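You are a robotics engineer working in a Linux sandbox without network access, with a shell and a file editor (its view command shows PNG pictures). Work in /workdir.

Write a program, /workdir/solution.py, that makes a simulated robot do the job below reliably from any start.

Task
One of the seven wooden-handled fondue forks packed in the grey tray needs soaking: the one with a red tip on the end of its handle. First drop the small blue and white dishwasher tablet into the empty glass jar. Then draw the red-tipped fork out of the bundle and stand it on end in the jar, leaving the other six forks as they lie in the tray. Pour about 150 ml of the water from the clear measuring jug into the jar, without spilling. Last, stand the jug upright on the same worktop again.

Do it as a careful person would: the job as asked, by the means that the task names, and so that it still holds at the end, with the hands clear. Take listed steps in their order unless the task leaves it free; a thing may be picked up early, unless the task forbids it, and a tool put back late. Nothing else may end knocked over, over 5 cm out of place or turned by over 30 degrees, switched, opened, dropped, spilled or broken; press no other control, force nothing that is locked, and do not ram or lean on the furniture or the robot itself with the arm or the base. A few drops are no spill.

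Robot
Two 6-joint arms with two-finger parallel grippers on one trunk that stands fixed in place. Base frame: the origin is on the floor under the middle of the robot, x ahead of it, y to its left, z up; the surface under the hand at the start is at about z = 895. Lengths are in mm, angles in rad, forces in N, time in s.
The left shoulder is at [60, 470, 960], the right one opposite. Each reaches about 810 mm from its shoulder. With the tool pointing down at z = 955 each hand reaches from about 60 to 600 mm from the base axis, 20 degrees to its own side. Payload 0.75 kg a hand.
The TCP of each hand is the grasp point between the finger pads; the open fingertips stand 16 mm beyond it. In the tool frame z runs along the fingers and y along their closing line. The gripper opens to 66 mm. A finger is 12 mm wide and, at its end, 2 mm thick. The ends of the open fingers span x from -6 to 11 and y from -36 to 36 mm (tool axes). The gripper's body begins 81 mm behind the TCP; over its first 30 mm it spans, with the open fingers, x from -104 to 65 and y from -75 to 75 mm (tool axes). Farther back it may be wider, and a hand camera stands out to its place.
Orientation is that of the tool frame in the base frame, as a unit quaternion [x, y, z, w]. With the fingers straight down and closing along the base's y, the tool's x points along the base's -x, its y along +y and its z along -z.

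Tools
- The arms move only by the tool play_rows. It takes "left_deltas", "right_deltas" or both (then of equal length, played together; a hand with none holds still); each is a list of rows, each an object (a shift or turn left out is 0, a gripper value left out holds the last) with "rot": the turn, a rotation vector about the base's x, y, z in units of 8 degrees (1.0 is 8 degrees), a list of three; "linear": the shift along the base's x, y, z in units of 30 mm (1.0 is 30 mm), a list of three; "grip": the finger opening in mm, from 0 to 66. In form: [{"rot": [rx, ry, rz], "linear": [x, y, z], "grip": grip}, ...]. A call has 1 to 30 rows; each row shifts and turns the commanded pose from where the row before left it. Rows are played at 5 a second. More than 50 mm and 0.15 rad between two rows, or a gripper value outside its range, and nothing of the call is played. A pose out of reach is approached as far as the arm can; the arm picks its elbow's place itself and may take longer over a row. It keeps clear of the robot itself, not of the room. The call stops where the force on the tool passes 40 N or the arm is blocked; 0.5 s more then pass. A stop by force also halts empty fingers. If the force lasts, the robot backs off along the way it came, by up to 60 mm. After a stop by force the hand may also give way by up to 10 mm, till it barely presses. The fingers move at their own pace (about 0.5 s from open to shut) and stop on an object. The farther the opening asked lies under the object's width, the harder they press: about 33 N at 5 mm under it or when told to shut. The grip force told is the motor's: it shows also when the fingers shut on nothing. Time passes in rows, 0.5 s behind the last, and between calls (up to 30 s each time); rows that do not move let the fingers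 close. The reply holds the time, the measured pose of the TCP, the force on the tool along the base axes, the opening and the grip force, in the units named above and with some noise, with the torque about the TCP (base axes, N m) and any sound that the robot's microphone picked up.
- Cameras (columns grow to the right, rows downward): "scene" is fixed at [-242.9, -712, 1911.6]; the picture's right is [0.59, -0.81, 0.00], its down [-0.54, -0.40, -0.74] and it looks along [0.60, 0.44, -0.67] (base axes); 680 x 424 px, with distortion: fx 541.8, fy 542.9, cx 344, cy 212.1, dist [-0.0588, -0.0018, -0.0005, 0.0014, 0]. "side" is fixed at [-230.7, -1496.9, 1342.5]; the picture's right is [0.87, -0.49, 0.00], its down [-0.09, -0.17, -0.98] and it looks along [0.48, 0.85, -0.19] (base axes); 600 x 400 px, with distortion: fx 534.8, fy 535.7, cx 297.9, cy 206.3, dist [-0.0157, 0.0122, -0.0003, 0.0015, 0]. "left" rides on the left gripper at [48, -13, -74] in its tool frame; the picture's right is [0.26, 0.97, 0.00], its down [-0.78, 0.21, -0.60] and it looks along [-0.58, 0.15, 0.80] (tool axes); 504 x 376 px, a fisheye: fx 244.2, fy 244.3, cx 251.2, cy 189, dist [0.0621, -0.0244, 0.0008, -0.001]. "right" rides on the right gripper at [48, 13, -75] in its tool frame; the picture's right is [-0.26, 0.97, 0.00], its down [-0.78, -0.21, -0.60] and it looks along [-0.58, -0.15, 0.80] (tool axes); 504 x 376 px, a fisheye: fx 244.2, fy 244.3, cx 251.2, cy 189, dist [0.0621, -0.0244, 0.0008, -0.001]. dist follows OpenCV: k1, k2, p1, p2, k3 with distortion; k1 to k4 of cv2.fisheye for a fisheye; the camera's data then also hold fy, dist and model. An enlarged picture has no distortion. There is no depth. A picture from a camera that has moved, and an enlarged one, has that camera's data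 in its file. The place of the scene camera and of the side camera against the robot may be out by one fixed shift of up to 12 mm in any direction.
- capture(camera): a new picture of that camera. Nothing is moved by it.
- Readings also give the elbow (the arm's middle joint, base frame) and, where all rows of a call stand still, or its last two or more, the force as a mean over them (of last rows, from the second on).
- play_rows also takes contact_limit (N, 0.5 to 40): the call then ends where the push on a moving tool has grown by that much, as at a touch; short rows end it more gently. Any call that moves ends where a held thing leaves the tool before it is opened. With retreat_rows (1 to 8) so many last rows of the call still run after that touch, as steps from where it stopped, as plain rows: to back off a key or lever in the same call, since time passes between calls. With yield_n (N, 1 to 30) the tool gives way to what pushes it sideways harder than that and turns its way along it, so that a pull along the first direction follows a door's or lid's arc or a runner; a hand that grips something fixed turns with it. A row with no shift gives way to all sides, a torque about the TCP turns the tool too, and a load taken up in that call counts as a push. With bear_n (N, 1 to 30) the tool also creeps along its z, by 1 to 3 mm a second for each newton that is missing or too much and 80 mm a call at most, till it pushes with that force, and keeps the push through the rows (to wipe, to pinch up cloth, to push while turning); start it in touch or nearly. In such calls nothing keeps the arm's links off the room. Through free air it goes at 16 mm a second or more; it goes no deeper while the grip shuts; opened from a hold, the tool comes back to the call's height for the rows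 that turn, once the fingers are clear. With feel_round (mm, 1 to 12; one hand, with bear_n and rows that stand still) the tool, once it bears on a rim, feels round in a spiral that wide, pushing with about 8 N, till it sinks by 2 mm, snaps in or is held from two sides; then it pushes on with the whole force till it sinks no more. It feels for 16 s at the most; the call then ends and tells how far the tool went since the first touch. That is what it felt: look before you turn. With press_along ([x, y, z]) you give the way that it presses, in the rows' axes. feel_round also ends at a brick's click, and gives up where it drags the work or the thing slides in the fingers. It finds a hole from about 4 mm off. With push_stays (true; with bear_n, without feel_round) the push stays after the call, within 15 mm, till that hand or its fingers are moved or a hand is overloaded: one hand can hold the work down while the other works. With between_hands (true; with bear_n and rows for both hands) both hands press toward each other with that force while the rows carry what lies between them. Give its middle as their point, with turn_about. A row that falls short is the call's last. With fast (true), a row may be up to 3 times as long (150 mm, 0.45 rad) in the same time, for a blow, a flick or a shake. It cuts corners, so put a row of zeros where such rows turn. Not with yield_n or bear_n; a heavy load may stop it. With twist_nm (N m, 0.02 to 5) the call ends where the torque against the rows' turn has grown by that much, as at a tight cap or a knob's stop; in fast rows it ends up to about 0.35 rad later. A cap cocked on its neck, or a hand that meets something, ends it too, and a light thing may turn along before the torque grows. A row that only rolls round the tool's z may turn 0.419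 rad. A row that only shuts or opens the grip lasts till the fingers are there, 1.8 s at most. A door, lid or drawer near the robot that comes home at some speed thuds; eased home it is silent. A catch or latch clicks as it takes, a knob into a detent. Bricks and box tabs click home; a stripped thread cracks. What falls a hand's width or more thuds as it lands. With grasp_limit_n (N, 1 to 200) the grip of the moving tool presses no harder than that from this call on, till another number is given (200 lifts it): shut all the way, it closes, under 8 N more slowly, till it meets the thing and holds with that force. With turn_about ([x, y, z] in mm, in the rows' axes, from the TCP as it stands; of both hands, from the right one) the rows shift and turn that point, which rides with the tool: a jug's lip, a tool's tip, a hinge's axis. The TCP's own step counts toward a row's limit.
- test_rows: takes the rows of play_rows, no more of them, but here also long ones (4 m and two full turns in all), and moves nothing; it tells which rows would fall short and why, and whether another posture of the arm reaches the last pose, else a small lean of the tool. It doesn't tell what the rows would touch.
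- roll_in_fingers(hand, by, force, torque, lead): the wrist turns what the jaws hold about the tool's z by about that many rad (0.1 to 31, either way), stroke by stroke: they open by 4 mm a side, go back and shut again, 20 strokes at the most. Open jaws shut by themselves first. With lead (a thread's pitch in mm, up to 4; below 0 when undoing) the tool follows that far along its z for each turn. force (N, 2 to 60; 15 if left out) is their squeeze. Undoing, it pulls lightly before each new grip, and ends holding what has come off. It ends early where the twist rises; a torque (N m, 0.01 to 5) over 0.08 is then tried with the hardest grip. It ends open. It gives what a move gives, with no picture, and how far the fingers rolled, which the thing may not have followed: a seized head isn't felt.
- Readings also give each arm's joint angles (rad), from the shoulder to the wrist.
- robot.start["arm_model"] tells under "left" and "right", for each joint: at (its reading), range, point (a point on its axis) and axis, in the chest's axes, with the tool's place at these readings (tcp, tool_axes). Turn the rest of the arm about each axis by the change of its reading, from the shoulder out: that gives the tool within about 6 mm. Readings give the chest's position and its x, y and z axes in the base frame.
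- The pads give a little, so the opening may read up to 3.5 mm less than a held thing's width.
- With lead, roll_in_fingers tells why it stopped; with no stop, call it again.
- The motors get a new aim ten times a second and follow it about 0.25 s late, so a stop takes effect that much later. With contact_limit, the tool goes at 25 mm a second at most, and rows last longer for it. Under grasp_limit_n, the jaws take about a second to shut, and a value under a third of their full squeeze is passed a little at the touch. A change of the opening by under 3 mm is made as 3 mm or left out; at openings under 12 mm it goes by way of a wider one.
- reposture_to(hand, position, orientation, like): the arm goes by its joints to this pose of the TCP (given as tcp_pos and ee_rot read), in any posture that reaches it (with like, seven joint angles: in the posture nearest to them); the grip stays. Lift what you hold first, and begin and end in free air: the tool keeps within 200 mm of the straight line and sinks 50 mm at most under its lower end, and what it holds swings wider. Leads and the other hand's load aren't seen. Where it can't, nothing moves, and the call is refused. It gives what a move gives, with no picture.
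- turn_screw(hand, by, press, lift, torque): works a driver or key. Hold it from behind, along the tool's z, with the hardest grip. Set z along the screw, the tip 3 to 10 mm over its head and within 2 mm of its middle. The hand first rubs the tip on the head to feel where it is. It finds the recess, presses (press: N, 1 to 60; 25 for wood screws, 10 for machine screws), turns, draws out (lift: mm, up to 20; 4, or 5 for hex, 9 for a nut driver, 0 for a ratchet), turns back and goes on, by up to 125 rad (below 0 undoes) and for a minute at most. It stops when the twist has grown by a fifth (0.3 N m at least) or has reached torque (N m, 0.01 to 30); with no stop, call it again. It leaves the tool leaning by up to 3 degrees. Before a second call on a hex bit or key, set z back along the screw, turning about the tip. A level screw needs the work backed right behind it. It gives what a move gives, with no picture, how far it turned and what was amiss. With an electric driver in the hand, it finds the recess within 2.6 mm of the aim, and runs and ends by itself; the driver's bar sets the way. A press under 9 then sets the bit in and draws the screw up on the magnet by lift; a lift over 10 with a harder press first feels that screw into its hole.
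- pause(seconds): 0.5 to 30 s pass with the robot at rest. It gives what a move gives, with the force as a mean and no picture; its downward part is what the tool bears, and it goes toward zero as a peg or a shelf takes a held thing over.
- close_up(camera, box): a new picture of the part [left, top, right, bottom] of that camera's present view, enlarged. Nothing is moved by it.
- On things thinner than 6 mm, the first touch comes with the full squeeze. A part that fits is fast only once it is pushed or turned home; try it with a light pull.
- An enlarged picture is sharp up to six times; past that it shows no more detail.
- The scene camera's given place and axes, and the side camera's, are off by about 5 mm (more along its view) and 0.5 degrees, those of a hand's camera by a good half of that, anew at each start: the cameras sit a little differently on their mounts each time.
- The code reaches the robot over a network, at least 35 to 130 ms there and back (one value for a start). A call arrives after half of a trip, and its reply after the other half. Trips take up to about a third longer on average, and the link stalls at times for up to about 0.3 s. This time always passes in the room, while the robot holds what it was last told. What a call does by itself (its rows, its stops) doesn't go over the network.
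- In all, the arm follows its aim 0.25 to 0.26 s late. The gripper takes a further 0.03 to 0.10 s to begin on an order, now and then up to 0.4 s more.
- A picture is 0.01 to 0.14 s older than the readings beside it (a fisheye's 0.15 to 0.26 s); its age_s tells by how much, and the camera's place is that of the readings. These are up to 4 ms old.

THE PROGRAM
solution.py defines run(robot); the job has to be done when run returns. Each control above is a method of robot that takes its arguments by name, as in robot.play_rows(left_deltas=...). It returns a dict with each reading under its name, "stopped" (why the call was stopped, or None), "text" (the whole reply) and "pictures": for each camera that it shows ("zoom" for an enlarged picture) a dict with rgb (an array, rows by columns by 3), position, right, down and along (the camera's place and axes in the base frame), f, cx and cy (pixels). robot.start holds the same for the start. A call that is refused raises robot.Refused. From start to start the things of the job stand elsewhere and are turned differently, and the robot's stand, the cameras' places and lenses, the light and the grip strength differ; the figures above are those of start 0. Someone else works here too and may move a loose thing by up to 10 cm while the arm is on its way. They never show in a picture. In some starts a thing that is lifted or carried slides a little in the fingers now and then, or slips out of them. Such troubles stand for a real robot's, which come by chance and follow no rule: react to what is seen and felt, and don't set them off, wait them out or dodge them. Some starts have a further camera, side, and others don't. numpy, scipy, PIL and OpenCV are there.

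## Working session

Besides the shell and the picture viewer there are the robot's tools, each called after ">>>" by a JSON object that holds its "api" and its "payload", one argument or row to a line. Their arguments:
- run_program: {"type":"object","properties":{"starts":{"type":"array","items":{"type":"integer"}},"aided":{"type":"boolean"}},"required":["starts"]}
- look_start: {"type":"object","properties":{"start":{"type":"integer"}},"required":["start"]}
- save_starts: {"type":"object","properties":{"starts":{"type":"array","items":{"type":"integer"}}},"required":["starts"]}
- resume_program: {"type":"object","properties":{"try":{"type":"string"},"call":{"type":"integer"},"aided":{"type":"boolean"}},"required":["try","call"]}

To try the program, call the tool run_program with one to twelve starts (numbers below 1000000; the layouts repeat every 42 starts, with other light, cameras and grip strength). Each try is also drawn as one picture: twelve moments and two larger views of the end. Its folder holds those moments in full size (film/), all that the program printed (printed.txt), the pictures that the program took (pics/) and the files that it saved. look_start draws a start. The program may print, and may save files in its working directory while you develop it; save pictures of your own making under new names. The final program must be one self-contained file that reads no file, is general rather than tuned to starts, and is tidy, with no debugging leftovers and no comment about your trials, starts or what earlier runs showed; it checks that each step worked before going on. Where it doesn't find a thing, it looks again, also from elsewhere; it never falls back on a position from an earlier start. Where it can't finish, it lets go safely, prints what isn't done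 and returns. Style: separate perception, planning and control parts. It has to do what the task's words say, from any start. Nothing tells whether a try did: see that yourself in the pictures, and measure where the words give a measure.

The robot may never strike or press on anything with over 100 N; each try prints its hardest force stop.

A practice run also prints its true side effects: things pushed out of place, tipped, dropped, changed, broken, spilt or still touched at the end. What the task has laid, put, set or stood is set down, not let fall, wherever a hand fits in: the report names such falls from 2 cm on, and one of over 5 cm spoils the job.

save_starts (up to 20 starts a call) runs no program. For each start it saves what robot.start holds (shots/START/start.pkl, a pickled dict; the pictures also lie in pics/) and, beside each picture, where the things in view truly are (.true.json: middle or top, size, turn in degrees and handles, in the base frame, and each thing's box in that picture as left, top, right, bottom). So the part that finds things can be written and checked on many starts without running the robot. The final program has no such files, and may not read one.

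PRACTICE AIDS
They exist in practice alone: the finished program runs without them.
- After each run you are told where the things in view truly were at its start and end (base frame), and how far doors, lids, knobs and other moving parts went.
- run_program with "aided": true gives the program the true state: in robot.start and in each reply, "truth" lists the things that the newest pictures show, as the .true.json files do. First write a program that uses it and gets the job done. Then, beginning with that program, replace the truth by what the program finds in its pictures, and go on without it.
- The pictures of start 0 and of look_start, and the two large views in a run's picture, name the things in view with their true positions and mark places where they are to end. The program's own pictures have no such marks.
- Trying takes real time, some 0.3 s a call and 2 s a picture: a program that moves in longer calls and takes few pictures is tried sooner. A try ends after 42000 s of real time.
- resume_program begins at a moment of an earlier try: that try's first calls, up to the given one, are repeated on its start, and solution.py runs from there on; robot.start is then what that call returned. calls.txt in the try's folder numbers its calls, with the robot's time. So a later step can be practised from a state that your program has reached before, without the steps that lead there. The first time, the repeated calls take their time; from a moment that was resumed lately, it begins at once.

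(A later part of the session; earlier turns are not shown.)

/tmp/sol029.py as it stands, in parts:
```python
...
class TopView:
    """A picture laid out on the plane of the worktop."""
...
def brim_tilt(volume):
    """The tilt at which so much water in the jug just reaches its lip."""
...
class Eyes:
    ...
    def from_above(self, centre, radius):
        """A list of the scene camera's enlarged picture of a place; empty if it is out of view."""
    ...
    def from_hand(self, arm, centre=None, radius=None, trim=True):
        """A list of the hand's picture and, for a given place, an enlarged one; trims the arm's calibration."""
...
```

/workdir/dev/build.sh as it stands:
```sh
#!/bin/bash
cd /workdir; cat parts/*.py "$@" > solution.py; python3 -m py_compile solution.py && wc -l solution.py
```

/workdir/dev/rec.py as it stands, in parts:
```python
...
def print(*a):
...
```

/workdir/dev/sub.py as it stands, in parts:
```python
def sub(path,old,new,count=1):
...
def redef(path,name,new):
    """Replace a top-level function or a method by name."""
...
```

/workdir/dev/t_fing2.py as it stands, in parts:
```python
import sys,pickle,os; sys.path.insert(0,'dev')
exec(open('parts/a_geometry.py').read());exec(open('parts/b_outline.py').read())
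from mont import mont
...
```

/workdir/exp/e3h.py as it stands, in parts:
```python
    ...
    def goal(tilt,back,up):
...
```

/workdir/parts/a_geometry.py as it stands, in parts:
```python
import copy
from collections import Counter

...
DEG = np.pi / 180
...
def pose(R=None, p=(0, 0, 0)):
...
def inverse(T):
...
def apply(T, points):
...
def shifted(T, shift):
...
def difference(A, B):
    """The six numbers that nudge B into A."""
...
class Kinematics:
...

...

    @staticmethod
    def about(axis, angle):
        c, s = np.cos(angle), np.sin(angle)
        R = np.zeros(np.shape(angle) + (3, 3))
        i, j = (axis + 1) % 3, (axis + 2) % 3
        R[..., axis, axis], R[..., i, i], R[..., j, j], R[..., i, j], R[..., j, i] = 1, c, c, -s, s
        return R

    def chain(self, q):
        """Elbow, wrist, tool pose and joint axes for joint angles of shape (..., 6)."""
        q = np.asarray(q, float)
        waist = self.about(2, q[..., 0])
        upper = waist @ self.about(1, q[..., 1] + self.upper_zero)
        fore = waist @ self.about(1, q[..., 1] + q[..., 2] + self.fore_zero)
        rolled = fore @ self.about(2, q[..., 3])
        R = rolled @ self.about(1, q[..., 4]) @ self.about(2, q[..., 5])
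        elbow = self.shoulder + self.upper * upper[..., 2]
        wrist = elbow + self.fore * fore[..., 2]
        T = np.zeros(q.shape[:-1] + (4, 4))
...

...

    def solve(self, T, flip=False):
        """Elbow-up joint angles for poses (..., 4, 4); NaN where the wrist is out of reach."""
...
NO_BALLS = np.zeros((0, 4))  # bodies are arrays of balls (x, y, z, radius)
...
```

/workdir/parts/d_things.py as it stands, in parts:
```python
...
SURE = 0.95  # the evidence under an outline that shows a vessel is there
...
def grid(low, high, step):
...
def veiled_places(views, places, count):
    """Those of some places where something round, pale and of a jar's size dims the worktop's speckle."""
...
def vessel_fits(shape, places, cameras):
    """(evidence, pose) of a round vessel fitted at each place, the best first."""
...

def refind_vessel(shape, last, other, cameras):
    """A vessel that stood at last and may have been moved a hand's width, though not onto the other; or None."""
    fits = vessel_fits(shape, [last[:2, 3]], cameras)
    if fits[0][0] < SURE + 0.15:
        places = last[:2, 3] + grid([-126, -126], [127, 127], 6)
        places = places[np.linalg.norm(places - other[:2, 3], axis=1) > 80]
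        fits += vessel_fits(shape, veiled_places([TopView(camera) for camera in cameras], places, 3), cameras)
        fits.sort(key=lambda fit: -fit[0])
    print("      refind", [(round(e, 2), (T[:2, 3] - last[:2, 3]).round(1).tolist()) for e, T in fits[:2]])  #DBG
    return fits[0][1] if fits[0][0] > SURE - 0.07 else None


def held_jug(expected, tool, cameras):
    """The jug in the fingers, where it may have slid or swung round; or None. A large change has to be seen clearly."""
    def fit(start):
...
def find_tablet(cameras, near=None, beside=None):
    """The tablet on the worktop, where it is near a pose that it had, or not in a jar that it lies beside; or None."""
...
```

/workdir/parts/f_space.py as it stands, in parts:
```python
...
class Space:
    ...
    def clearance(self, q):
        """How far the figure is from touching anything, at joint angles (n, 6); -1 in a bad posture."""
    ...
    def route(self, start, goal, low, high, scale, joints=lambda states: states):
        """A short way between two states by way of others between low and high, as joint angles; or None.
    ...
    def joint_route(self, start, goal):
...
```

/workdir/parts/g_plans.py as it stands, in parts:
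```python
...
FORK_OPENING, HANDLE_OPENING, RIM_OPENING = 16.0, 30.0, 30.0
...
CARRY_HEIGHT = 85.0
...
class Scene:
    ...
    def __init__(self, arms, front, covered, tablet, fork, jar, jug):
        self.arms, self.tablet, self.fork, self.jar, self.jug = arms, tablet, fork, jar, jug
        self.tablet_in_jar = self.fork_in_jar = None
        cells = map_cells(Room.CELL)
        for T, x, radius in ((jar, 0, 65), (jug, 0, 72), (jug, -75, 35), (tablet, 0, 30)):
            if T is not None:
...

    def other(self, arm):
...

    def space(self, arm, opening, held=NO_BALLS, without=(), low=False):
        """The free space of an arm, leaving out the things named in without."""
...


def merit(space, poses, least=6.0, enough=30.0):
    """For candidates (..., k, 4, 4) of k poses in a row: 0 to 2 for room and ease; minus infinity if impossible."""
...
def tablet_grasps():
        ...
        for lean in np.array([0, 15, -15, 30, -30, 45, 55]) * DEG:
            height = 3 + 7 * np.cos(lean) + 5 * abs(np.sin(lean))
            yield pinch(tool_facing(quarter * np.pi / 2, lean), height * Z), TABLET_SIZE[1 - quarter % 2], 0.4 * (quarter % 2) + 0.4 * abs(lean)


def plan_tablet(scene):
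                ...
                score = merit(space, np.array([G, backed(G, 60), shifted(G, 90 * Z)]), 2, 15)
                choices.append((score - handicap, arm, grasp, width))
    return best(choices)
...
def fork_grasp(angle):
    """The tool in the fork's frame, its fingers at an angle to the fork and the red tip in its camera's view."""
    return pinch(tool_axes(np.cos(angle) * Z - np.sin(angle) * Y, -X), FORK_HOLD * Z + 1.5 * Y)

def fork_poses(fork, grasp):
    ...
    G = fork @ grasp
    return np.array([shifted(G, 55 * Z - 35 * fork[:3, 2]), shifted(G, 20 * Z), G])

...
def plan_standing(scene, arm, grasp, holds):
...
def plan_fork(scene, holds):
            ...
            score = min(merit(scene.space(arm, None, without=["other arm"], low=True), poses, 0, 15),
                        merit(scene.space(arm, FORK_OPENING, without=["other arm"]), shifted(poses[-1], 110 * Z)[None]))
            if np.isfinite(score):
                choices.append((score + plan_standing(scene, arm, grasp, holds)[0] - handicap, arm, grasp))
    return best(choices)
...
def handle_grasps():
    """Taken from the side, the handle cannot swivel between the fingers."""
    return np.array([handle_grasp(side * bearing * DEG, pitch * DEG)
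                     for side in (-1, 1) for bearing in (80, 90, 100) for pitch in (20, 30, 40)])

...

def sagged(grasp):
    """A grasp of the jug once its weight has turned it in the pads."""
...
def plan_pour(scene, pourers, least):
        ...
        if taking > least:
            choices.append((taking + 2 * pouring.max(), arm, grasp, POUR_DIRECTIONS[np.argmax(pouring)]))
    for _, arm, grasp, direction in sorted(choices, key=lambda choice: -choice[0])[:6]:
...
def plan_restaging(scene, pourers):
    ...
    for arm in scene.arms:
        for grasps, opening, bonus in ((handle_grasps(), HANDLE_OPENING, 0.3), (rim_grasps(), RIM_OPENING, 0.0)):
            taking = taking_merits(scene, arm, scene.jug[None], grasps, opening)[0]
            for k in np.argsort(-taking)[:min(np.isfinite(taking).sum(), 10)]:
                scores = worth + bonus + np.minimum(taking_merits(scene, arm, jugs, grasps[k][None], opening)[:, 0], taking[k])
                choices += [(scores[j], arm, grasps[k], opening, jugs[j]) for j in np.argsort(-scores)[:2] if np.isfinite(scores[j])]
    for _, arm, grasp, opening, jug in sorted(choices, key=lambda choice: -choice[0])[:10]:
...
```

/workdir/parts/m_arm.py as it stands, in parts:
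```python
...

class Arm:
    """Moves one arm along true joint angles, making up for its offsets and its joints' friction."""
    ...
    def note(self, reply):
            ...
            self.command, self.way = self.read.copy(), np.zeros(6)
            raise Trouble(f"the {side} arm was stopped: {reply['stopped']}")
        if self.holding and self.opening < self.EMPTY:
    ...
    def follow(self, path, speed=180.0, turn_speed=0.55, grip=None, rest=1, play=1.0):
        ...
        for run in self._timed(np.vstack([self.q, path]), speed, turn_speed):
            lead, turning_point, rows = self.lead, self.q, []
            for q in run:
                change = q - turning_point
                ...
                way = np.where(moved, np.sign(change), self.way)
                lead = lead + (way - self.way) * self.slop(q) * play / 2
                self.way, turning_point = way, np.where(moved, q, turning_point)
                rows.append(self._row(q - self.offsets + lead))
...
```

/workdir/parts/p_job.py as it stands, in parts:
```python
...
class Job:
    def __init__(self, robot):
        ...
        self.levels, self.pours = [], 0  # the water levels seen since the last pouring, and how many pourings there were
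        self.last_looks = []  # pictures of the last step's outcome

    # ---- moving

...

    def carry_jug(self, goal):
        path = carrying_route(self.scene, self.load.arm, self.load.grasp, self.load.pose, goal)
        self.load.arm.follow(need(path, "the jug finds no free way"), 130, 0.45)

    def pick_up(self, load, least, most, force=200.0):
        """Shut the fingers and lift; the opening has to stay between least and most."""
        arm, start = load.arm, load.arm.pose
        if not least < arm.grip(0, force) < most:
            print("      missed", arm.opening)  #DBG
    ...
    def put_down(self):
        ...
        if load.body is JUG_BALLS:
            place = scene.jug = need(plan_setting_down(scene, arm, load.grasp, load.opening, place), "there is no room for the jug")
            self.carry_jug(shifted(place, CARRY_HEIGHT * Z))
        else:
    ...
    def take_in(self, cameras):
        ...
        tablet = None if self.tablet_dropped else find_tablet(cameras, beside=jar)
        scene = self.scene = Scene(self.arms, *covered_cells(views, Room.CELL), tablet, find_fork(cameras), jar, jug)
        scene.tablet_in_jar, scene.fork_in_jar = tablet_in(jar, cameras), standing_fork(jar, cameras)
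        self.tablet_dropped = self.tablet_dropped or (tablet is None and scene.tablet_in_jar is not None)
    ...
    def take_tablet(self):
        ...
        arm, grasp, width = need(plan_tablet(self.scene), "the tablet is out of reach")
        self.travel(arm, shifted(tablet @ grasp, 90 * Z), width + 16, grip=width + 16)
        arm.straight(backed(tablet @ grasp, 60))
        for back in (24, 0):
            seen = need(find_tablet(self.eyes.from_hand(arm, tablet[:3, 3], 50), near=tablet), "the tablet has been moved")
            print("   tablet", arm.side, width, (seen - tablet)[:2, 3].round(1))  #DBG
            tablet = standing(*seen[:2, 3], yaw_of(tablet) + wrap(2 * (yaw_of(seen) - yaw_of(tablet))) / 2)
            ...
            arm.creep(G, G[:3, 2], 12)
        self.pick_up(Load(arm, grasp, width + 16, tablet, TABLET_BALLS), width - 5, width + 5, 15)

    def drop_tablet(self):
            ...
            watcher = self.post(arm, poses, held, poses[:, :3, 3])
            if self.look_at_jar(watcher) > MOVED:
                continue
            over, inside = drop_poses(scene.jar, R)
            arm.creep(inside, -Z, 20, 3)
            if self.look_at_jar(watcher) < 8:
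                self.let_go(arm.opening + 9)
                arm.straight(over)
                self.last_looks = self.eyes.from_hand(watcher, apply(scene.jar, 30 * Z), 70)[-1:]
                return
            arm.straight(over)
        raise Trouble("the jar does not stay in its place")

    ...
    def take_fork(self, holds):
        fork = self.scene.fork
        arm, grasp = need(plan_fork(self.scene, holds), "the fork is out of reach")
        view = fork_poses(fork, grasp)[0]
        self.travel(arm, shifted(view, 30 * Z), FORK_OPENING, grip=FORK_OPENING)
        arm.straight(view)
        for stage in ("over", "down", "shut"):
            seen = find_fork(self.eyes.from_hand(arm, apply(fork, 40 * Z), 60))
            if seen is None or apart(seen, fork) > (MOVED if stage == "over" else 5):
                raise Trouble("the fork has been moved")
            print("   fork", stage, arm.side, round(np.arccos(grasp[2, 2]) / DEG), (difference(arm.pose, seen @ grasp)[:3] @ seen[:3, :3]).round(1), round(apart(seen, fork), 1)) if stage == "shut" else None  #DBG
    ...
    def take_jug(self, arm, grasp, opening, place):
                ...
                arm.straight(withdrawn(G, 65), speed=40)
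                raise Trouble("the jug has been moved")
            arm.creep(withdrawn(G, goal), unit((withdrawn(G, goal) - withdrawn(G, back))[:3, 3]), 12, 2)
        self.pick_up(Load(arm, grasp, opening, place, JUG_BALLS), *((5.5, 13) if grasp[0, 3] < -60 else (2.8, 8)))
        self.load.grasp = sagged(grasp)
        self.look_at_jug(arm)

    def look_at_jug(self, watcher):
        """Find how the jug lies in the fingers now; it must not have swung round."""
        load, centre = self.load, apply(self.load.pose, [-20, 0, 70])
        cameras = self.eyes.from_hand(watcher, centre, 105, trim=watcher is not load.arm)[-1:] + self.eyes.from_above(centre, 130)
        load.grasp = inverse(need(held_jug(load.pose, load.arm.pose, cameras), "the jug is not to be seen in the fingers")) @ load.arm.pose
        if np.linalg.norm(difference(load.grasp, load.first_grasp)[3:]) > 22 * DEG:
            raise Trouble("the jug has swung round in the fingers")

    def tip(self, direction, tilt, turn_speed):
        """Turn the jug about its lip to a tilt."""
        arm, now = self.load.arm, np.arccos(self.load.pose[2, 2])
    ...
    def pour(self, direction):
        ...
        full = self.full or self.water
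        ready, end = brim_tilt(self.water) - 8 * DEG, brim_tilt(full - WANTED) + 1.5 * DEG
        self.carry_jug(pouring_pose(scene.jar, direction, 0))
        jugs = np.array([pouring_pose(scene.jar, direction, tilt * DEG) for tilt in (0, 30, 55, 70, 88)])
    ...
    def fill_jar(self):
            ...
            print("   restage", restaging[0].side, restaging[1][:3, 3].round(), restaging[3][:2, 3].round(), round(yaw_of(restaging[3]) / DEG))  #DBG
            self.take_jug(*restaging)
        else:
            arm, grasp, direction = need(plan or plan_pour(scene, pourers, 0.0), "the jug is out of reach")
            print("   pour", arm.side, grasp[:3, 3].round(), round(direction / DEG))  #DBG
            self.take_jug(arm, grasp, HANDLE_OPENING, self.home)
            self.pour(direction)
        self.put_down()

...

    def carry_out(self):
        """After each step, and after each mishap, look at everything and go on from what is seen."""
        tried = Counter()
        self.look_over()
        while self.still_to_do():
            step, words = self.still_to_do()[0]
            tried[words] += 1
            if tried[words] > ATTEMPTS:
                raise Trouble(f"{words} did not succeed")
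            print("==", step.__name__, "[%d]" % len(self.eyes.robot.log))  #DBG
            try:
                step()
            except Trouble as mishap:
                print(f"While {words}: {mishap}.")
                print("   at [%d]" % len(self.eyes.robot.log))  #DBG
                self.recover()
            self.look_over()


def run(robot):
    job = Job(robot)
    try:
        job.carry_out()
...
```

```bash
cd /workdir && export OMP_NUM_THREADS=1 && python3 - <<'E'
import sys; sys.path.insert(0,'dev')
from sub import *
# arm
sub('m_arm.py','''class Arm:''','''class Stopped(Trouble):
    """A move that the robot broke off for the force that it reckoned."""


class Moved(Trouble):
    """A thing that is no longer where it was seen."""

    def __init__(self, thing):
        super().__init__(f"the {thing} has been moved")


class Arm:''')
sub('m_arm.py','''            raise Trouble(f"the {side} arm was stopped: {reply['stopped']}")''','''            raise (Stopped if "force" in reply["stopped"] else Trouble)(f"the {side} arm was {reply['stopped']}")''')
sub('m_arm.py','''            lead, turning_point, rows = self.lead, self.q, []
            for q in run:''','''            lead = needed = self.lead
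            turning_point, rows = self.q, []
            for index, q in enumerate(run):''')
sub('m_arm.py','''                lead = lead + (way - self.way) * self.slop(q) * play / 2
''','''                needed = needed + (way - self.way) * self.slop(q) * play / 2
                gently = len(run) > 14 and index < len(run) - 1
                lead = lead + np.clip(needed - lead, -0.8 * DEG, 0.8 * DEG) if gently else needed
''')
# things
redef('d_things.py','refind_vessel','''
def refind_vessel(shape, last, other, cameras):
    """A vessel that stood at last and may have been moved a hand's width, though not onto the other; or None."""
    evidence, T = vessel_fits(shape, [last[:2, 3]], cameras)[0]
    print("      refind", round(evidence, 2), (T[:2, 3] - last[:2, 3]).round(1).tolist())  #DBG
    if evidence < SURE + 0.1:
        places = last[:2, 3] + grid([-126, -126], [127, 127], 6)
        places = places[np.linalg.norm(places - other[:2, 3], axis=1) > 80]
        fits = vessel_fits(shape, veiled_places([TopView(camera) for camera in cameras], places, 3), cameras)
        print("         others", [(round(e, 2), (T[:2, 3] - last[:2, 3]).round(1).tolist()) for e, T in fits[:2]])  #DBG
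        if fits and fits[0][0] > evidence + 0.1:
            evidence, T = fits[0]
    return T if evidence > SURE - 0.1 else None
''')
# plans
sub('g_plans.py','''        self.tablet_in_jar = self.fork_in_jar = None
''','''        self.tablet_in_jar = self.fork_in_jar = None
        self.failures = []  # (arm, grasp) of the attempts at the present step that went wrong
''')
sub('g_plans.py','''    def space(self, arm,''','''    def against(self, arm, grasp):
        """The handicap of a hand and a grasp that have failed before."""
        return sum(0.3 + 0.6 * np.allclose(grasp, failed) for used, failed in self.failures if used is arm)

    def space(self, arm,''')
sub('g_plans.py','choices.append((score - handicap, arm, grasp, width))','choices.append((score - handicap - scene.against(arm, grasp), arm, grasp, width))')
sub('g_plans.py','FORK_HOLD * Z + 1.5 * Y)','FORK_HOLD * Z - 3 * Y)')
sub('g_plans.py','return np.array([shifted(G, 55 * Z - 35 * fork[:3, 2]), shifted(G, 20 * Z), G])','return np.array([shifted(G, 65 * Z - 35 * fork[:3, 2]), shifted(G, 24 * Z), G])')
sub('g_plans.py','''                        merit(scene.space(arm, FORK_OPENING, without=["other arm"]), shifted(poses[-1], 110 * Z)[None]))
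            if np.isfinite(score):
                choices.append((score + plan_standing(scene, arm, grasp, holds)[0] - handicap, arm, grasp))''','''                        merit(scene.space(arm, FORK_OPENING, without=["other arm"]), shifted(poses[-1], CARRY_HEIGHT * Z)[None]))
            if np.isfinite(score):
                score += plan_standing(scene, arm, grasp, holds)[0]
                choices.append((score - handicap - scene.against(arm, grasp), arm, grasp))''')
sub('g_plans.py','''for side in (-1, 1) for bearing in (80, 90, 100) for pitch in (20, 30, 40)])''','''for side in (-1, 1) for bearing, pitch in ((80, 20), (80, 30), (80, 40), (90, 20), (90, 30), (90, 40), (100, 20), (100, 30))])''')
sub('g_plans.py','''    return np.array([handle_grasp(side * bearing * DEG, pitch * DEG)
                     for side in (-1, 1) for bearing, pitch in ((80, 20), (80, 30), (80, 40), (90, 20), (90, 30), (90, 40), (100, 20), (100, 30))])''','''    angles = np.array([(80, 20), (80, 30), (80, 40), (90, 20), (90, 30), (90, 40), (100, 20), (100, 30)]) * DEG
    return np.array([handle_grasp(side * bearing, pitch) for side in (-1, 1) for bearing, pitch in angles])''')
sub('g_plans.py','''            choices.append((taking + 2 * pouring.max(), arm, grasp, POUR_DIRECTIONS[np.argmax(pouring)]))''','''            choices.append((taking + 2 * pouring.max() - scene.against(arm, grasp), arm, grasp, POUR_DIRECTIONS[np.argmax(pouring)]))''')
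sub('g_plans.py','''                scores = worth + bonus + np.minimum(taking_merits(scene, arm, jugs, grasps[k][None], opening)[:, 0], taking[k])
''','''                scores = np.minimum(taking_merits(scene, arm, jugs, grasps[k][None], opening)[:, 0], taking[k])
                scores += worth + bonus(grasps[k]) - scene.against(arm, grasps[k])
''')
sub('g_plans.py','''        for grasps, opening, bonus in ((handle_grasps(), HANDLE_OPENING, 0.3), (rim_grasps(), RIM_OPENING, 0.0)):''','''        for grasps, opening in ((handle_grasps(), HANDLE_OPENING), (rim_grasps(), RIM_OPENING)):''')
sub('g_plans.py','''scores += worth + bonus(grasps[k]) - scene''','''scores += worth + firmness(grasps[k]) - scene''')
sub('g_plans.py','''def sagged(grasp):''','''def by_handle(grasp):
    return grasp[0, 3] < -60


def firmness(grasp):
    """The handle is the better hold, and on the rim steep fingers are."""
    return 0.3 if by_handle(grasp) else -2 * (1 + grasp[2, 2])


def sagged(grasp):''')
# job
redef('p_job.py','travel','''
    @staticmethod
    def go(arm, route, speed, turn_speed, grip=None):
        """Follow a free way. The joints' friction can pass for a push, so after one stop it goes on slowly."""
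        trouble = f"the {arm.side} arm finds no free way"
        try:
            arm.follow(need(route(), trouble), speed, turn_speed, grip)
        except Stopped as stop:
            print("Going on slowly:", stop)  #DBG
            arm.follow(need(route(), trouble), speed / 3, turn_speed / 3, grip)

    def travel(self, arm, goal, opening, held=NO_BALLS, grip=None):
        """Go to joint angles or a pose."""
        q, space = goal if goal.ndim == 1 else arm.kinematics.solve(goal), self.scene.space(arm, opening, held)
        if np.isnan(q).any() or space.clearance(arm.q[None])[0] < -5:
            raise Trouble(f"the {arm.side} arm cannot set out")
        self.go(arm, lambda: space.joint_route(arm.q, q), *((120, 0.45) if arm.holding else (180, 0.55)), grip)
''')
redef('p_job.py','carry_jug','''
    def carry_jug(self, goal):
        load = self.load
        self.go(load.arm, lambda: carrying_route(self.scene, load.arm, load.grasp, load.pose, goal), 80, 0.35)
''')
sub('p_job.py','def pick_up(self, load, least, most, force=200.0):','def pick_up(self, load, least, most):')
sub('p_job.py','arm.grip(0, force) < most','arm.grip(0) < most')
sub('p_job.py','width - 5, width + 5, 15)','width - 5, width + 5)')
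redef('m_arm.py','grip','''
    def grip(self, opening):
        self._play([{"grip": float(opening)}, {}])
        return self.opening
''')
sub('p_job.py','''            place = scene.jug = need(plan_setting_down(scene, arm, load.grasp, load.opening, place), "there is no room for the jug")
''','''            place = plan_setting_down(scene, arm, load.grasp, load.opening, place)
            if place is None:
                load.grasp = load.first_grasp
                place = need(plan_setting_down(scene, arm, load.grasp, load.opening, load.place), "there is no room for the jug")
            scene.jug = place
''')
sub('p_job.py','''        self.last_looks = []  # pictures of the last step's outcome
''','''        self.last_looks = []  # pictures of the last step's outcome
        self.chosen = None  # the arm and the grasp of the present attempt
''')
sub('p_job.py','''        self.travel(arm, shifted(tablet @ grasp, 90 * Z), width + 16, grip=width + 16)''','''        self.chosen = arm, grasp
        self.travel(arm, shifted(tablet @ grasp, 90 * Z), width + 16, grip=width + 16)''')
sub('p_job.py','''            seen = need(find_tablet(self.eyes.from_hand(arm, tablet[:3, 3], 50), near=tablet), "the tablet has been moved")
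''','''            seen = find_tablet(self.eyes.from_hand(arm, tablet[:3, 3], 50), near=tablet)
            if seen is None:
                raise Moved("tablet")
''')
sub('p_job.py','''        arm, grasp = need(plan_fork(self.scene, holds), "the fork is out of reach")
        view = fork_poses(fork, grasp)[0]
        self.travel(arm, shifted(view, 30 * Z), FORK_OPENING, grip=FORK_OPENING)
        arm.straight(view)
''','''        arm, grasp = self.chosen = need(plan_fork(self.scene, holds), "the fork is out of reach")
        self.travel(arm, fork_poses(fork, grasp)[0], FORK_OPENING, grip=FORK_OPENING)
''')
sub('p_job.py','raise Trouble("the fork has been moved")','raise Moved("fork")')
sub('p_job.py','raise Trouble("the jug has been moved")','raise Moved("jug")')
sub('p_job.py','''        scene = self.scene
        G, centre = scene.jug @ grasp''','''        scene, self.chosen = self.scene, (arm, grasp)
        G, centre = scene.jug @ grasp''')
sub('p_job.py','''*((5.5, 13) if grasp[0, 3] < -60 else (2.8, 8)))
        self.load.grasp = sagged(grasp)
        self.look_at_jug(arm)
''','''*((5.5, 13) if by_handle(grasp) else (2.8, 9)))
        self.load.grasp = sagged(grasp)
''')
redef('p_job.py','look_at_jug','''
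    def look_at_jug(self, watcher):
        """Find how the jug lies in the fingers now; tells whether it was seen there, and not swung round."""
        load, centre = self.load, apply(self.load.pose, [-20, 0, 70])
        cameras = self.eyes.from_hand(watcher, centre, 105, trim=watcher is not load.arm)[-1:] + self.eyes.from_above(centre, 130)
        seen = held_jug(load.pose, load.arm.pose, cameras)
        if seen is not None:
            load.grasp = inverse(seen) @ load.arm.pose
        return seen is not None and np.linalg.norm(difference(load.grasp, load.first_grasp)[3:]) < 22 * DEG
''')
sub('p_job.py','''brim_tilt(full - WANTED) + 1.5 * DEG
''','''brim_tilt(full - WANTED) + 2.5 * DEG
''')
sub('p_job.py','''        if self.look_at_jar(watcher) > MOVED:
            raise Trouble("the jar has been moved")
        self.look_at_jug(watcher)
        try:
            for tilt in (30 * DEG, ready - 8 * DEG, ready):
                self.tip(direction, tilt, 0.3)
                self.look_at_jug(watcher)
                arm.settle(pouring_pose(scene.jar, direction, tilt) @ load.grasp, 2.5)
            if self.look_at_jar(watcher) > 6:
                raise Trouble("the jar has been moved")
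''','''        try:
            for tilt in (0, 30 * DEG, ready - 8 * DEG, ready):
                if tilt:
                    self.tip(direction, tilt, 0.3)
                if tilt in (0, ready) and self.look_at_jar(watcher) > MOVED:
                    raise Moved("jar")
                if not self.look_at_jug(watcher):
                    raise Trouble("the jug does not lie in the fingers as it should")
                arm.settle(pouring_pose(scene.jar, direction, tilt) @ load.grasp, 2.5)
''')
sub('p_job.py','''            self.take_jug(*restaging)
''','''            self.take_jug(*restaging)
            self.look_at_jug(self.load.arm)
''')
sub('p_job.py','''            self.take_jug(arm, grasp, HANDLE_OPENING, self.home)
''','''            self.take_jug(arm, grasp, HANDLE_OPENING, self.home)
            self.look_at_jug(arm)
''')
redef('p_job.py','carry_out','''
    def carry_out(self):
        """After each step, and after each mishap, look at everything and go on from what is seen."""
        tried, failures = Counter(), defaultdict(list)
        self.look_over()
        while self.still_to_do():
            step, words = self.still_to_do()[0]
            tried[words] += 1
            if tried[words] > ATTEMPTS:
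                raise Trouble(f"{words} did not succeed")
            print("==", step.__name__, "[%d]" % len(self.eyes.robot.log))  #DBG
            self.scene.failures, self.chosen = failures[words], None
            try:
                step()
            except Trouble as mishap:
                print(f"While {words}: {mishap}.")
                print("   at [%d]" % len(self.eyes.robot.log))  #DBG
                if self.chosen and not isinstance(mishap, Moved):
                    failures[words].append(self.chosen)
                self.recover()
            self.look_over()
''')
sub('a_geometry.py','from collections import Counter','from collections import Counter, defaultdict')
E
sed -n '/def pour(/,/def fill_jar/p' parts/p_job.py; timeout 560 python3 dev/t_plan.py 1 3 4 7 11 18
```

```text
    def pour(self, direction):
        """One brisk dip, to the tilt at which the jug keeps just what is to stay in it."""
        scene, load, arm = self.scene, self.load, self.load.arm
        full = self.full or self.water
        ready, end = brim_tilt(self.water) - 8 * DEG, brim_tilt(full - WANTED) + 2.5 * DEG
        self.carry_jug(pouring_pose(scene.jar, direction, 0))
        jugs = np.array([pouring_pose(scene.jar, direction, tilt * DEG) for tilt in (0, 30, 55, 70, 88)])
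        sights = apply(jugs[2], [(48, 0, 140), (-48, 0, 140), (43, 0, 0), (-43, 0, 0), (45, 0, 70), (-45, 0, 70)])
        watcher = self.post(arm, jugs @ load.grasp, load.held, sights, direction)
        try:
            for tilt in (0, 30 * DEG, ready - 8 * DEG, ready):
                if tilt:
                    self.tip(direction, tilt, 0.3)
                if tilt in (0, ready) and self.look_at_jar(watcher) > MOVED:
                    raise Moved("jar")
                if not self.look_at_jug(watcher):
                    raise Trouble("the jug does not lie in the fingers as it should")
                arm.settle(pouring_pose(scene.jar, direction, tilt) @ load.grasp, 2.5)
            if np.linalg.norm(apply(load.pose, JUG_LIP) - apply(pouring_pose(scene.jar, direction, ready), JUG_LIP)) > 9:
                raise Trouble("the jug's lip does not come over the jar")
            print("   water %.0f ready %.1f end %.1f [%d]" % (self.water, ready / DEG, end / DEG, len(self.eyes.robot.log)))  #DBG
            self.full, self.water, self.levels, self.pours = full, full - WANTED, [], self.pours + 1
            self.tip(direction, end, 0.3)
            arm.wait(2)
            print("   read tilt %.1f" % (np.arccos(load.pose[2, 2]) / DEG), "lip", (apply(load.pose, JUG_LIP) - apply(scene.jar, JAR_HEIGHT * Z)).round(1))  #DBG
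            self.tip(direction, ready, 0.5)
        finally:
            self.tip(direction, 0, 0.4)
        self.look_at_jug(watcher)
        self.eyes.from_hand(watcher, apply(scene.jar, 30 * Z), 65)  #DBG

    def fill_jar(self):
 1 jar [499.  21.] jug [ 625. -237.] -118| r R-122/az155 p50 1.6-> [ 475. -447.] 160 | pour r Haz-100 p20 dir105 2.0 2.0 | fork r b85 1.4 3s
 3 jar [477.  44.] jug [ 485. -140.]  -81| pour r Haz90 p40 dir330 2.0 1.5 | fork r b95 1.3 2s
 4 jar [476. 150.] jug [479.  13.]  160| l R47/az130 p50 1.5-> [329. 223.] 180 | pour l Haz90 p40 dir285 2.0 2.0 | fork l b75 1.6 2s
 7 jar [477. 105.] jug [ 593. -218.] -177| r R72/az155 p50 1.7-> [383.  -8.] -80 | pour l Haz90 p20 dir285 2.0 2.0 | fork r b85 1.3 2s
11 jar [470. 121.] jug [ 474. -151.]  -95| r Haz90 p40 1.8-> [474. -61.] 0 | pour l Haz-80 p40 dir45 1.8 2.0 | fork l b65 1.5 2s
18 jar [509. 155.] jug [ 662. -156.]   -4| r Haz80 p40 1.8-> [572. -96.] 0 | r Haz90 p40 1.8-> [392.  84.] 0 | pour l Haz-90 p20 dir0 2.0 2.0 | fork r b95 0.3 2s
```

```bash
cd /workdir && sed -i 's/height = 3 + 7 \* np.cos(lean)/height = 2 + 7 * np.cos(lean)/' parts/g_plans.py && dev/build.sh dev/rec.py && df -h /workdir | tail -1 && du -sh runs
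```

```text
2304 solution.py
/dev/vda        252G  7.5G   74G  10% /
5.7G	runs
```

>>> {"api": "run_program", "payload": {
  "starts": [1051,1053,1054,1068,1052,1055,1056,1059,1060,1062]
}}

```text
start 1051: the program ran to its end; ended at 1213 s after 482 calls; force stops 0; side effects: none; picture: runs/032_start1051/film.png
truly, at the start (base frame, mm): dishwasher tablet middle [395.0, 9.0, 902.0], turned -46.0 degrees; empty jar middle [499.0, 21.0, 957.0], turned 119.0 degrees; fondue fork middle [370.0, -240.0, 916.0], turned -90.0 degrees; empty jar top [499.0, 21.0, 901.0], turned 119.0 degrees; measuring jug middle [636.0, -216.0, 965.0], turned -118.0 degrees; right worktop top [480.0, -350.0, 895.0], turned -90.0 degrees; fondue fork middle [349.0, -240.0, 916.0], turned -90.0 degrees; fondue fork middle [391.0, -240.0, 916.0], turned -90.0 degrees; fondue fork middle [307.0, -240.0, 916.0], turned -90.0 degrees; fondue fork middle [328.0, -240.0, 916.0], turned -90.0 degrees; fondue fork middle [412.0, -240.0, 916.0], turned -90.0 degrees; fork tray middle [370.0, -243.0, 910.0], turned 0.0 degrees; fondue fork middle [433.0, -240.0, 916.0], turned -90.0 degrees; tap spout middle [655.0, 590.0, 1033.0], turned to 0.0 degrees (shut -25.0, open 55.0)
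truly, at the end (base frame, mm): dishwasher tablet middle [506.0, 21.0, 908.0], turned -36.0 degrees; empty jar middle [500.0, 20.0, 957.0], turned 118.0 degrees; fondue fork middle [488.0, 42.0, 1008.0], turned -61.0 degrees; empty jar top [500.0, 20.0, 901.0], turned 118.0 degrees; measuring jug middle [607.0, -253.0, 965.0], turned 40.0 degrees; right worktop top [480.0, -350.0, 895.0], turned -90.0 degrees; fondue fork middle [348.0, -240.0, 916.0], turned -90.0 degrees; fondue fork middle [391.0, -240.0, 916.0], turned -90.0 degrees; thermometer button middle [366.0, -682.0, 917.0], slid to -0.0 (shut 0.0, open 5.0); probe thermometer middle [402.0, -781.0, 904.0], turned -160.0 degrees; cooker front left knob middle [280.0, -970.0, 857.0], turned to 180.0 degrees (shut 180.0, open 0.0)
truly, parts that move: tap spout turns from -25 (shut) to 55 (open) degrees: 0 at the start, 0 to 0 on the way, 0 at the end; thermometer button slides from 0 (shut) to 5 (open) mm: -0 at the start, -0 to -0 on the way, -0 at the end; cooker front left knob turns from 180 (shut) to 0 (open) degrees: 180 at the start, 180 to 180 on the way, 180 at the end; kettle lid turns from 0 (shut) to 82 (open) degrees: -0 at the start, -0 to -0 on the way, -0 at the end; kettle switch turns from 0 (shut) to 14 (open) degrees: 0 at the start, 0 to 0 on the way, 0 at the end; top cutlery drawer slides from 0 (shut) to 410 (open) mm: 0 at the start, 0 to 0 on the way, 0 at the end; kitchen tap lever turns from 0 (shut) to 32 (open) degrees: -0 at the start, -0 to -0 on the way, -0 at the end; middle cutlery drawer slides from 0 (shut) to 410 (open) mm: 0 at the start, 0 to 0 on the way, 0 at the end
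While pouring the water: the fingers missed their hold.
Done: the tablet and the fork are in the jar, with about 149 ml of water.

start 1053: the program ran to its end; ended at 880 s after 368 calls; force stops 0; side effects: none; picture: runs/032_start1053/film.png
truly, at the start (base frame, mm): dishwasher tablet middle [297.0, 117.0, 902.0], turned -129.0 degrees; empty jar middle [477.0, 44.0, 957.0], turned -172.0 degrees; fondue fork middle [320.0, -94.0, 916.0], turned -90.0 degrees; empty jar top [477.0, 44.0, 901.0], turned -172.0 degrees; measuring jug middle [481.0, -117.0, 965.0], turned -81.0 degrees; right worktop top [430.0, -300.0, 895.0], turned -90.0 degrees; fondue fork middle [299.0, -94.0, 916.0], turned -90.0 degrees; fondue fork middle [341.0, -94.0, 916.0], turned -90.0 degrees; thermometer button middle [316.0, -632.0, 917.0], slid to -0.0 (shut 0.0, open 5.0); probe thermometer middle [352.0, -731.0, 904.0], turned -160.0 degrees; kettle switch middle [553.0, -488.0, 933.0], turned to 0.0 degrees (shut 0.0, open 14.0); kettle lid middle [651.0, -435.0, 1110.0], turned to -0.0 degrees (shut 0.0, open 82.0); tap spout middle [605.0, 640.0, 1033.0], turned to 0.0 degrees (shut -25.0, open 55.0); kettle middle [650.0, -463.0, 1009.0], turned -90.0 degrees; top utensil drawer middle [445.0, -555.0, 796.0], slid to 0.0 (shut 0.0, open 410.0); kettle base middle [650.0, -432.0, 906.0], turned -90.0 degrees
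truly, at the end (base frame, mm): dishwasher tablet middle [464.0, 51.0, 908.0], turned -44.0 degrees; empty jar middle [477.0, 44.0, 957.0], turned -172.0 degrees; fondue fork middle [502.0, 42.0, 1010.0], turned 148.0 degrees; empty jar top [477.0, 44.0, 901.0], turned -172.0 degrees; measuring jug middle [468.0, -181.0, 965.0], turned 21.0 degrees; right worktop top [430.0, -300.0, 895.0], turned -90.0 degrees; fondue fork middle [299.0, -94.0, 916.0], turned -90.0 degrees; fondue fork middle [341.0, -93.0, 916.0], turned -90.0 degrees; thermometer button middle [316.0, -632.0, 917.0], slid to -0.0 (shut 0.0, open 5.0); probe thermometer middle [352.0, -731.0, 904.0], turned -160.0 degrees; cooker front left knob middle [230.0, -920.0, 857.0], turned to 180.0 degrees (shut 180.0, open 0.0)
truly, parts that move: thermometer button slides from 0 (shut) to 5 (open) mm: -0 at the start, -0 to -0 on the way, -0 at the end; kettle switch turns from 0 (shut) to 14 (open) degrees: 0 at the start, 0 to 0 on the way, 0 at the end; kettle lid turns from 0 (shut) to 82 (open) degrees: -0 at the start, -0 to -0 on the way, -0 at the end; tap spout turns from -25 (shut) to 55 (open) degrees: 0 at the start, 0 to 0 on the way, 0 at the end; top utensil drawer slides from 0 (shut) to 410 (open) mm: 0 at the start, 0 to 0 on the way, 0 at the end; cooker front left knob turns from 180 (shut) to 0 (open) degrees: 180 at the start, 180 to 180 on the way, 180 at the end; kitchen tap lever turns from 0 (shut) to 32 (open) degrees: -0 at the start, -0 to -0 on the way, -0 at the end; top cutlery drawer slides from 0 (shut) to 410 (open) mm: 0 at the start, 0 to 0 on the way, 0 at the end
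While dropping the tablet into the jar: the tablet has been moved.
Done: the tablet and the fork are in the jar, with about 153 ml of water.

start 1054: the simulator could not run this start; take another

start 1068: the program did not end by itself; ended at 58 s after 26 calls; force stops 0; side effects: none; picture: runs/032_start1068/film.png
truly, at the start (base frame, mm): dishwasher tablet middle [294.0, 137.0, 902.0], turned -94.0 degrees; empty jar middle [509.0, 155.0, 957.0], turned 59.0 degrees; fondue fork middle [406.0, -127.0, 916.0], turned -90.0 degrees; empty jar top [509.0, 155.0, 901.0], turned 59.0 degrees; measuring jug middle [639.0, -154.0, 965.0], turned -4.0 degrees; right worktop top [480.0, -300.0, 895.0], turned -90.0 degrees; fondue fork middle [385.0, -127.0, 916.0], turned -90.0 degrees; fondue fork middle [427.0, -127.0, 916.0], turned -90.0 degrees; thermometer button middle [366.0, -632.0, 917.0], slid to -0.0 (shut 0.0, open 5.0); probe thermometer middle [402.0, -731.0, 904.0], turned -160.0 degrees; kettle switch middle [603.0, -488.0, 933.0], turned to 0.0 degrees (shut 0.0, open 14.0); kettle lid middle [701.0, -435.0, 1110.0], turned to -0.0 degrees (shut 0.0, open 82.0); tap spout middle [655.0, 640.0, 1033.0], turned to 0.0 degrees (shut -25.0, open 55.0); top utensil drawer middle [495.0, -555.0, 796.0], slid to 0.0 (shut 0.0, open 410.0); kettle middle [700.0, -463.0, 1009.0], turned -90.0 degrees; fork tray middle [406.0, -130.0, 910.0], turned 0.0 degrees
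truly, at the end (base frame, mm): dishwasher tablet middle [294.0, 137.0, 902.0], turned -94.0 degrees; empty jar middle [509.0, 155.0, 957.0], turned 59.0 degrees; fondue fork middle [406.0, -127.0, 916.0], turned -90.0 degrees; empty jar top [509.0, 155.0, 901.0], turned 59.0 degrees; measuring jug middle [639.0, -154.0, 965.0], turned -4.0 degrees; right worktop top [480.0, -300.0, 895.0], turned -90.0 degrees; fondue fork middle [385.0, -127.0, 916.0], turned -90.0 degrees; fondue fork middle [427.0, -127.0, 916.0], turned -90.0 degrees; thermometer button middle [366.0, -632.0, 917.0], slid to -0.0 (shut 0.0, open 5.0); probe thermometer middle [402.0, -731.0, 904.0], turned -160.0 degrees; cooker front left knob middle [280.0, -920.0, 857.0], turned to 180.0 degrees (shut 180.0, open 0.0)
truly, parts that move: thermometer button slides from 0 (shut) to 5 (open) mm: -0 at the start, -0 to -0 on the way, -0 at the end; kettle switch turns from 0 (shut) to 14 (open) degrees: 0 at the start, 0 to 0 on the way, 0 at the end; kettle lid turns from 0 (shut) to 82 (open) degrees: -0 at the start, -0 to -0 on the way, -0 at the end; tap spout turns from -25 (shut) to 55 (open) degrees: 0 at the start, 0 to 0 on the way, 0 at the end; top utensil drawer slides from 0 (shut) to 410 (open) mm: 0 at the start, 0 to 0 on the way, 0 at the end; cooker front left knob turns from 180 (shut) to 0 (open) degrees: 180 at the start, 180 to 180 on the way, 180 at the end; top cutlery drawer slides from 0 (shut) to 410 (open) mm: 0 at the start, 0 to 0 on the way, 0 at the end; compost bucket handle turns from 0 (shut) to 170 (open) degrees: -0 at the start, -0 to -0 on the way, -0 at the end

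start 1052: the simulator could not run this start; take another

start 1055: the program ran to its end; ended at 812 s after 311 calls; force stops 0; side effects: none; picture: runs/032_start1055/film.png
truly, at the start (base frame, mm): dishwasher tablet middle [302.0, 8.0, 902.0], turned -87.0 degrees; empty jar middle [440.0, -12.0, 957.0], turned -103.0 degrees; fondue fork middle [370.0, -265.0, 916.0], turned -90.0 degrees; empty jar top [440.0, -12.0, 901.0], turned -103.0 degrees; measuring jug middle [593.0, -184.0, 965.0], turned -9.0 degrees; right worktop top [480.0, -250.0, 895.0], turned -90.0 degrees; fondue fork middle [349.0, -265.0, 916.0], turned -90.0 degrees; fondue fork middle [391.0, -265.0, 916.0], turned -90.0 degrees; thermometer button middle [366.0, -582.0, 917.0], slid to -0.0 (shut 0.0, open 5.0); probe thermometer middle [402.0, -681.0, 904.0], turned -160.0 degrees; fork tray middle [370.0, -268.0, 910.0], turned 0.0 degrees; fondue fork middle [307.0, -265.0, 916.0], turned -90.0 degrees; fondue fork middle [328.0, -265.0, 916.0], turned -90.0 degrees; fondue fork middle [412.0, -265.0, 916.0], turned -90.0 degrees; fondue fork middle [433.0, -265.0, 916.0], turned -90.0 degrees; kettle switch middle [603.0, -438.0, 933.0], turned to 0.0 degrees (shut 0.0, open 14.0)
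truly, at the end (base frame, mm): dishwasher tablet middle [441.0, 1.0, 908.0], turned 107.0 degrees; empty jar middle [440.0, -12.0, 957.0], turned -103.0 degrees; fondue fork middle [464.0, -12.0, 1011.0], turned 174.0 degrees; empty jar top [440.0, -12.0, 901.0], turned -103.0 degrees; measuring jug middle [595.0, -184.0, 965.0], turned -8.0 degrees; right worktop top [480.0, -250.0, 895.0], turned -90.0 degrees; fondue fork middle [348.0, -265.0, 916.0], turned -90.0 degrees; fondue fork middle [391.0, -265.0, 916.0], turned -90.0 degrees; thermometer button middle [366.0, -582.0, 917.0], slid to -0.0 (shut 0.0, open 5.0); probe thermometer middle [402.0, -681.0, 904.0], turned -160.0 degrees; cooker front left knob middle [280.0, -870.0, 857.0], turned to 180.0 degrees (shut 180.0, open 0.0); cooker back left knob middle [280.0, -974.0, 857.0], turned to 180.0 degrees (shut 180.0, open 0.0)
truly, parts that move: thermometer button slides from 0 (shut) to 5 (open) mm: -0 at the start, -0 to -0 on the way, -0 at the end; kettle switch turns from 0 (shut) to 14 (open) degrees: 0 at the start, 0 to 0 on the way, 0 at the end; cooker front left knob turns from 180 (shut) to 0 (open) degrees: 180 at the start, 180 to 180 on the way, 180 at the end; cooker back left knob turns from 180 (shut) to 0 (open) degrees: 180 at the start, 180 to 180 on the way, 180 at the end; tap spout turns from -25 (shut) to 55 (open) degrees: 0 at the start, 0 to 0 on the way, 0 at the end; kettle lid turns from 0 (shut) to 82 (open) degrees: -0 at the start, -0 to -0 on the way, -0 at the end; top cutlery drawer slides from 0 (shut) to 410 (open) mm: 0 at the start, 0 to 0 on the way, 0 at the end; compost bucket handle turns from 0 (shut) to 170 (open) degrees: -0 at the start, -0 to -0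 on the way, -0 at the end
Done: the tablet and the fork are in the jar, with about 151 ml of water.

start 1056: the simulator could not run this start; take another

start 1059: the simulator could not run this start; take another

start 1060: the program ran to its end; ended at 860 s after 349 calls; force stops 0; side effects: none; picture: runs/032_start1060/film.png
truly, at the start (base frame, mm): dishwasher tablet middle [364.0, 56.0, 902.0], turned 22.0 degrees; empty jar middle [455.0, 58.0, 957.0], turned -162.0 degrees; fondue fork middle [370.0, -146.0, 916.0], turned -90.0 degrees; empty jar top [455.0, 58.0, 901.0], turned -162.0 degrees; measuring jug middle [541.0, -224.0, 965.0], turned 175.0 degrees; right worktop top [480.0, -450.0, 895.0], turned -90.0 degrees; fondue fork middle [349.0, -146.0, 916.0], turned -90.0 degrees; fondue fork middle [391.0, -146.0, 916.0], turned -90.0 degrees; tap spout middle [655.0, 490.0, 1033.0], turned to 0.0 degrees (shut -25.0, open 55.0); thermometer button middle [366.0, -782.0, 917.0], slid to -0.0 (shut 0.0, open 5.0); kettle switch middle [603.0, -638.0, 933.0], turned to 0.0 degrees (shut 0.0, open 14.0); fork tray middle [370.0, -149.0, 910.0], turned 0.0 degrees; kettle lid middle [701.0, -585.0, 1110.0], turned to -0.0 degrees (shut 0.0, open 82.0); probe thermometer middle [402.0, -881.0, 904.0], turned -160.0 degrees; fondue fork middle [307.0, -146.0, 916.0], turned -90.0 degrees; fondue fork middle [328.0, -146.0, 916.0], turned -90.0 degrees
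truly, at the end (base frame, mm): dishwasher tablet middle [463.0, 51.0, 908.0], turned 45.0 degrees; empty jar middle [456.0, 54.0, 957.0], turned -162.0 degrees; fondue fork middle [448.0, 76.0, 1011.0], turned -74.0 degrees; empty jar top [456.0, 54.0, 901.0], turned -162.0 degrees; measuring jug middle [542.0, -225.0, 965.0], turned 175.0 degrees; right worktop top [480.0, -450.0, 895.0], turned -90.0 degrees; fondue fork middle [348.0, -147.0, 916.0], turned -90.0 degrees; fondue fork middle [394.0, -146.0, 916.0], turned -90.0 degrees; thermometer button middle [366.0, -782.0, 917.0], slid to -0.0 (shut 0.0, open 5.0); probe thermometer middle [402.0, -881.0, 904.0], turned -160.0 degrees
truly, parts that move: tap spout turns from -25 (shut) to 55 (open) degrees: 0 at the start, 0 to 0 on the way, 0 at the end; thermometer button slides from 0 (shut) to 5 (open) mm: -0 at the start, -0 to -0 on the way, -0 at the end; kettle switch turns from 0 (shut) to 14 (open) degrees: 0 at the start, 0 to 0 on the way, 0 at the end; kettle lid turns from 0 (shut) to 82 (open) degrees: -0 at the start, -0 to -0 on the way, -0 at the end; top cutlery drawer slides from 0 (shut) to 410 (open) mm: 0 at the start, 0 to 0 on the way, 0 at the end; kitchen tap lever turns from 0 (shut) to 32 (open) degrees: -0 at the start, -0 to -0 on the way, -0 at the end; soap pump slides from 0 (shut) to 12 (open) mm: -0 at the start, -0 to -0 on the way, -0 at the end; compost bucket handle turns from 0 (shut) to 170 (open) degrees: -0 at the start, -0 to -0 on the way, -0 at the end
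While dropping the tablet into the jar: the tablet has been moved.
Done: the tablet and the fork are in the jar, with about 149 ml of water.

start 1062: the program ran to its end; ended at 830 s after 342 calls; force stops 0; side effects: none; picture: runs/032_start1062/film.png
truly, at the start (base frame, mm): dishwasher tablet middle [303.0, 20.0, 902.0], turned -140.0 degrees; empty jar middle [404.0, -22.0, 957.0], turned -63.0 degrees; fondue fork middle [320.0, -308.0, 916.0], turned -90.0 degrees; empty jar top [404.0, -22.0, 901.0], turned -63.0 degrees; measuring jug middle [576.0, -224.0, 965.0], turned -30.0 degrees; right worktop top [430.0, -350.0, 895.0], turned -90.0 degrees; fondue fork middle [299.0, -308.0, 916.0], turned -90.0 degrees; fondue fork middle [341.0, -308.0, 916.0], turned -90.0 degrees; fork tray middle [320.0, -311.0, 910.0], turned 0.0 degrees; fondue fork middle [278.0, -308.0, 916.0], turned -90.0 degrees; fondue fork middle [257.0, -308.0, 916.0], turned -90.0 degrees; fondue fork middle [362.0, -308.0, 916.0], turned -90.0 degrees; thermometer button middle [316.0, -682.0, 917.0], slid to -0.0 (shut 0.0, open 5.0); fondue fork middle [383.0, -308.0, 916.0], turned -90.0 degrees; kettle switch middle [553.0, -538.0, 933.0], turned to 0.0 degrees (shut 0.0, open 14.0); tap spout middle [605.0, 590.0, 1033.0], turned to 0.0 degrees (shut -25.0, open 55.0)
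truly, at the end (base frame, mm): dishwasher tablet middle [410.0, -31.0, 908.0], turned -150.0 degrees; empty jar middle [404.0, -22.0, 957.0], turned -63.0 degrees; fondue fork middle [429.0, -24.0, 1008.0], turned 177.0 degrees; empty jar top [404.0, -22.0, 901.0], turned -63.0 degrees; measuring jug middle [578.0, -228.0, 965.0], turned -32.0 degrees; right worktop top [430.0, -350.0, 895.0], turned -90.0 degrees; fondue fork middle [299.0, -307.0, 916.0], turned -90.0 degrees; fondue fork middle [343.0, -307.0, 916.0], turned -90.0 degrees; thermometer button middle [316.0, -682.0, 917.0], slid to -0.0 (shut 0.0, open 5.0); probe thermometer middle [352.0, -781.0, 904.0], turned -160.0 degrees; cooker front left knob middle [230.0, -970.0, 857.0], turned to 180.0 degrees (shut 180.0, open 0.0)
truly, parts that move: thermometer button slides from 0 (shut) to 5 (open) mm: -0 at the start, -0 to -0 on the way, -0 at the end; kettle switch turns from 0 (shut) to 14 (open) degrees: 0 at the start, 0 to 0 on the way, 0 at the end; tap spout turns from -25 (shut) to 55 (open) degrees: 0 at the start, 0 to 0 on the way, 0 at the end; cooker front left knob turns from 180 (shut) to 0 (open) degrees: 180 at the start, 180 to 180 on the way, 180 at the end; kitchen tap lever turns from 0 (shut) to 32 (open) degrees: -0 at the start, -0 to -0 on the way, -0 at the end; kettle lid turns from 0 (shut) to 82 (open) degrees: -0 at the start, -0 to -0 on the way, -0 at the end; top cutlery drawer slides from 0 (shut) to 410 (open) mm: 0 at the start, 0 to 0 on the way, 0 at the end; compost bucket handle turns from 0 (shut) to 170 (open) degrees: -0 at the start, -0 to -0 on the way, -0 at the end
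While dropping the tablet into the jar: the tablet is out of reach.
Done: the tablet and the fork are in the jar, with about 158 ml of water.
```

```bash
cd /workdir; ls runs/032_start1068 runs/032_start1054 2>&1 | tr '\n' ' '; cat runs/032_start1068/printed.txt | tail; tail -3 runs/032_start1068/calls.txt; free -m; nproc; dmesg 2>/dev/null | tail -5; cat /sys/fs/cgroup/memory.max /sys/fs/cgroup/memory.events /sys/fs/cgroup/memory.peak 2>/dev/null
```

```text
runs/032_start1054: log.txt pics printed.txt solution.py  runs/032_start1068: calls.txt film film.png pics printed.txt solution.py 24 50.9 s play_rows
25 50.9 s capture
26 58.4 s play_rows
               total        used        free      shared  buff/cache   available
Mem:            3984         352        3400          13         460        3632
Swap:              0           0           0
2
```

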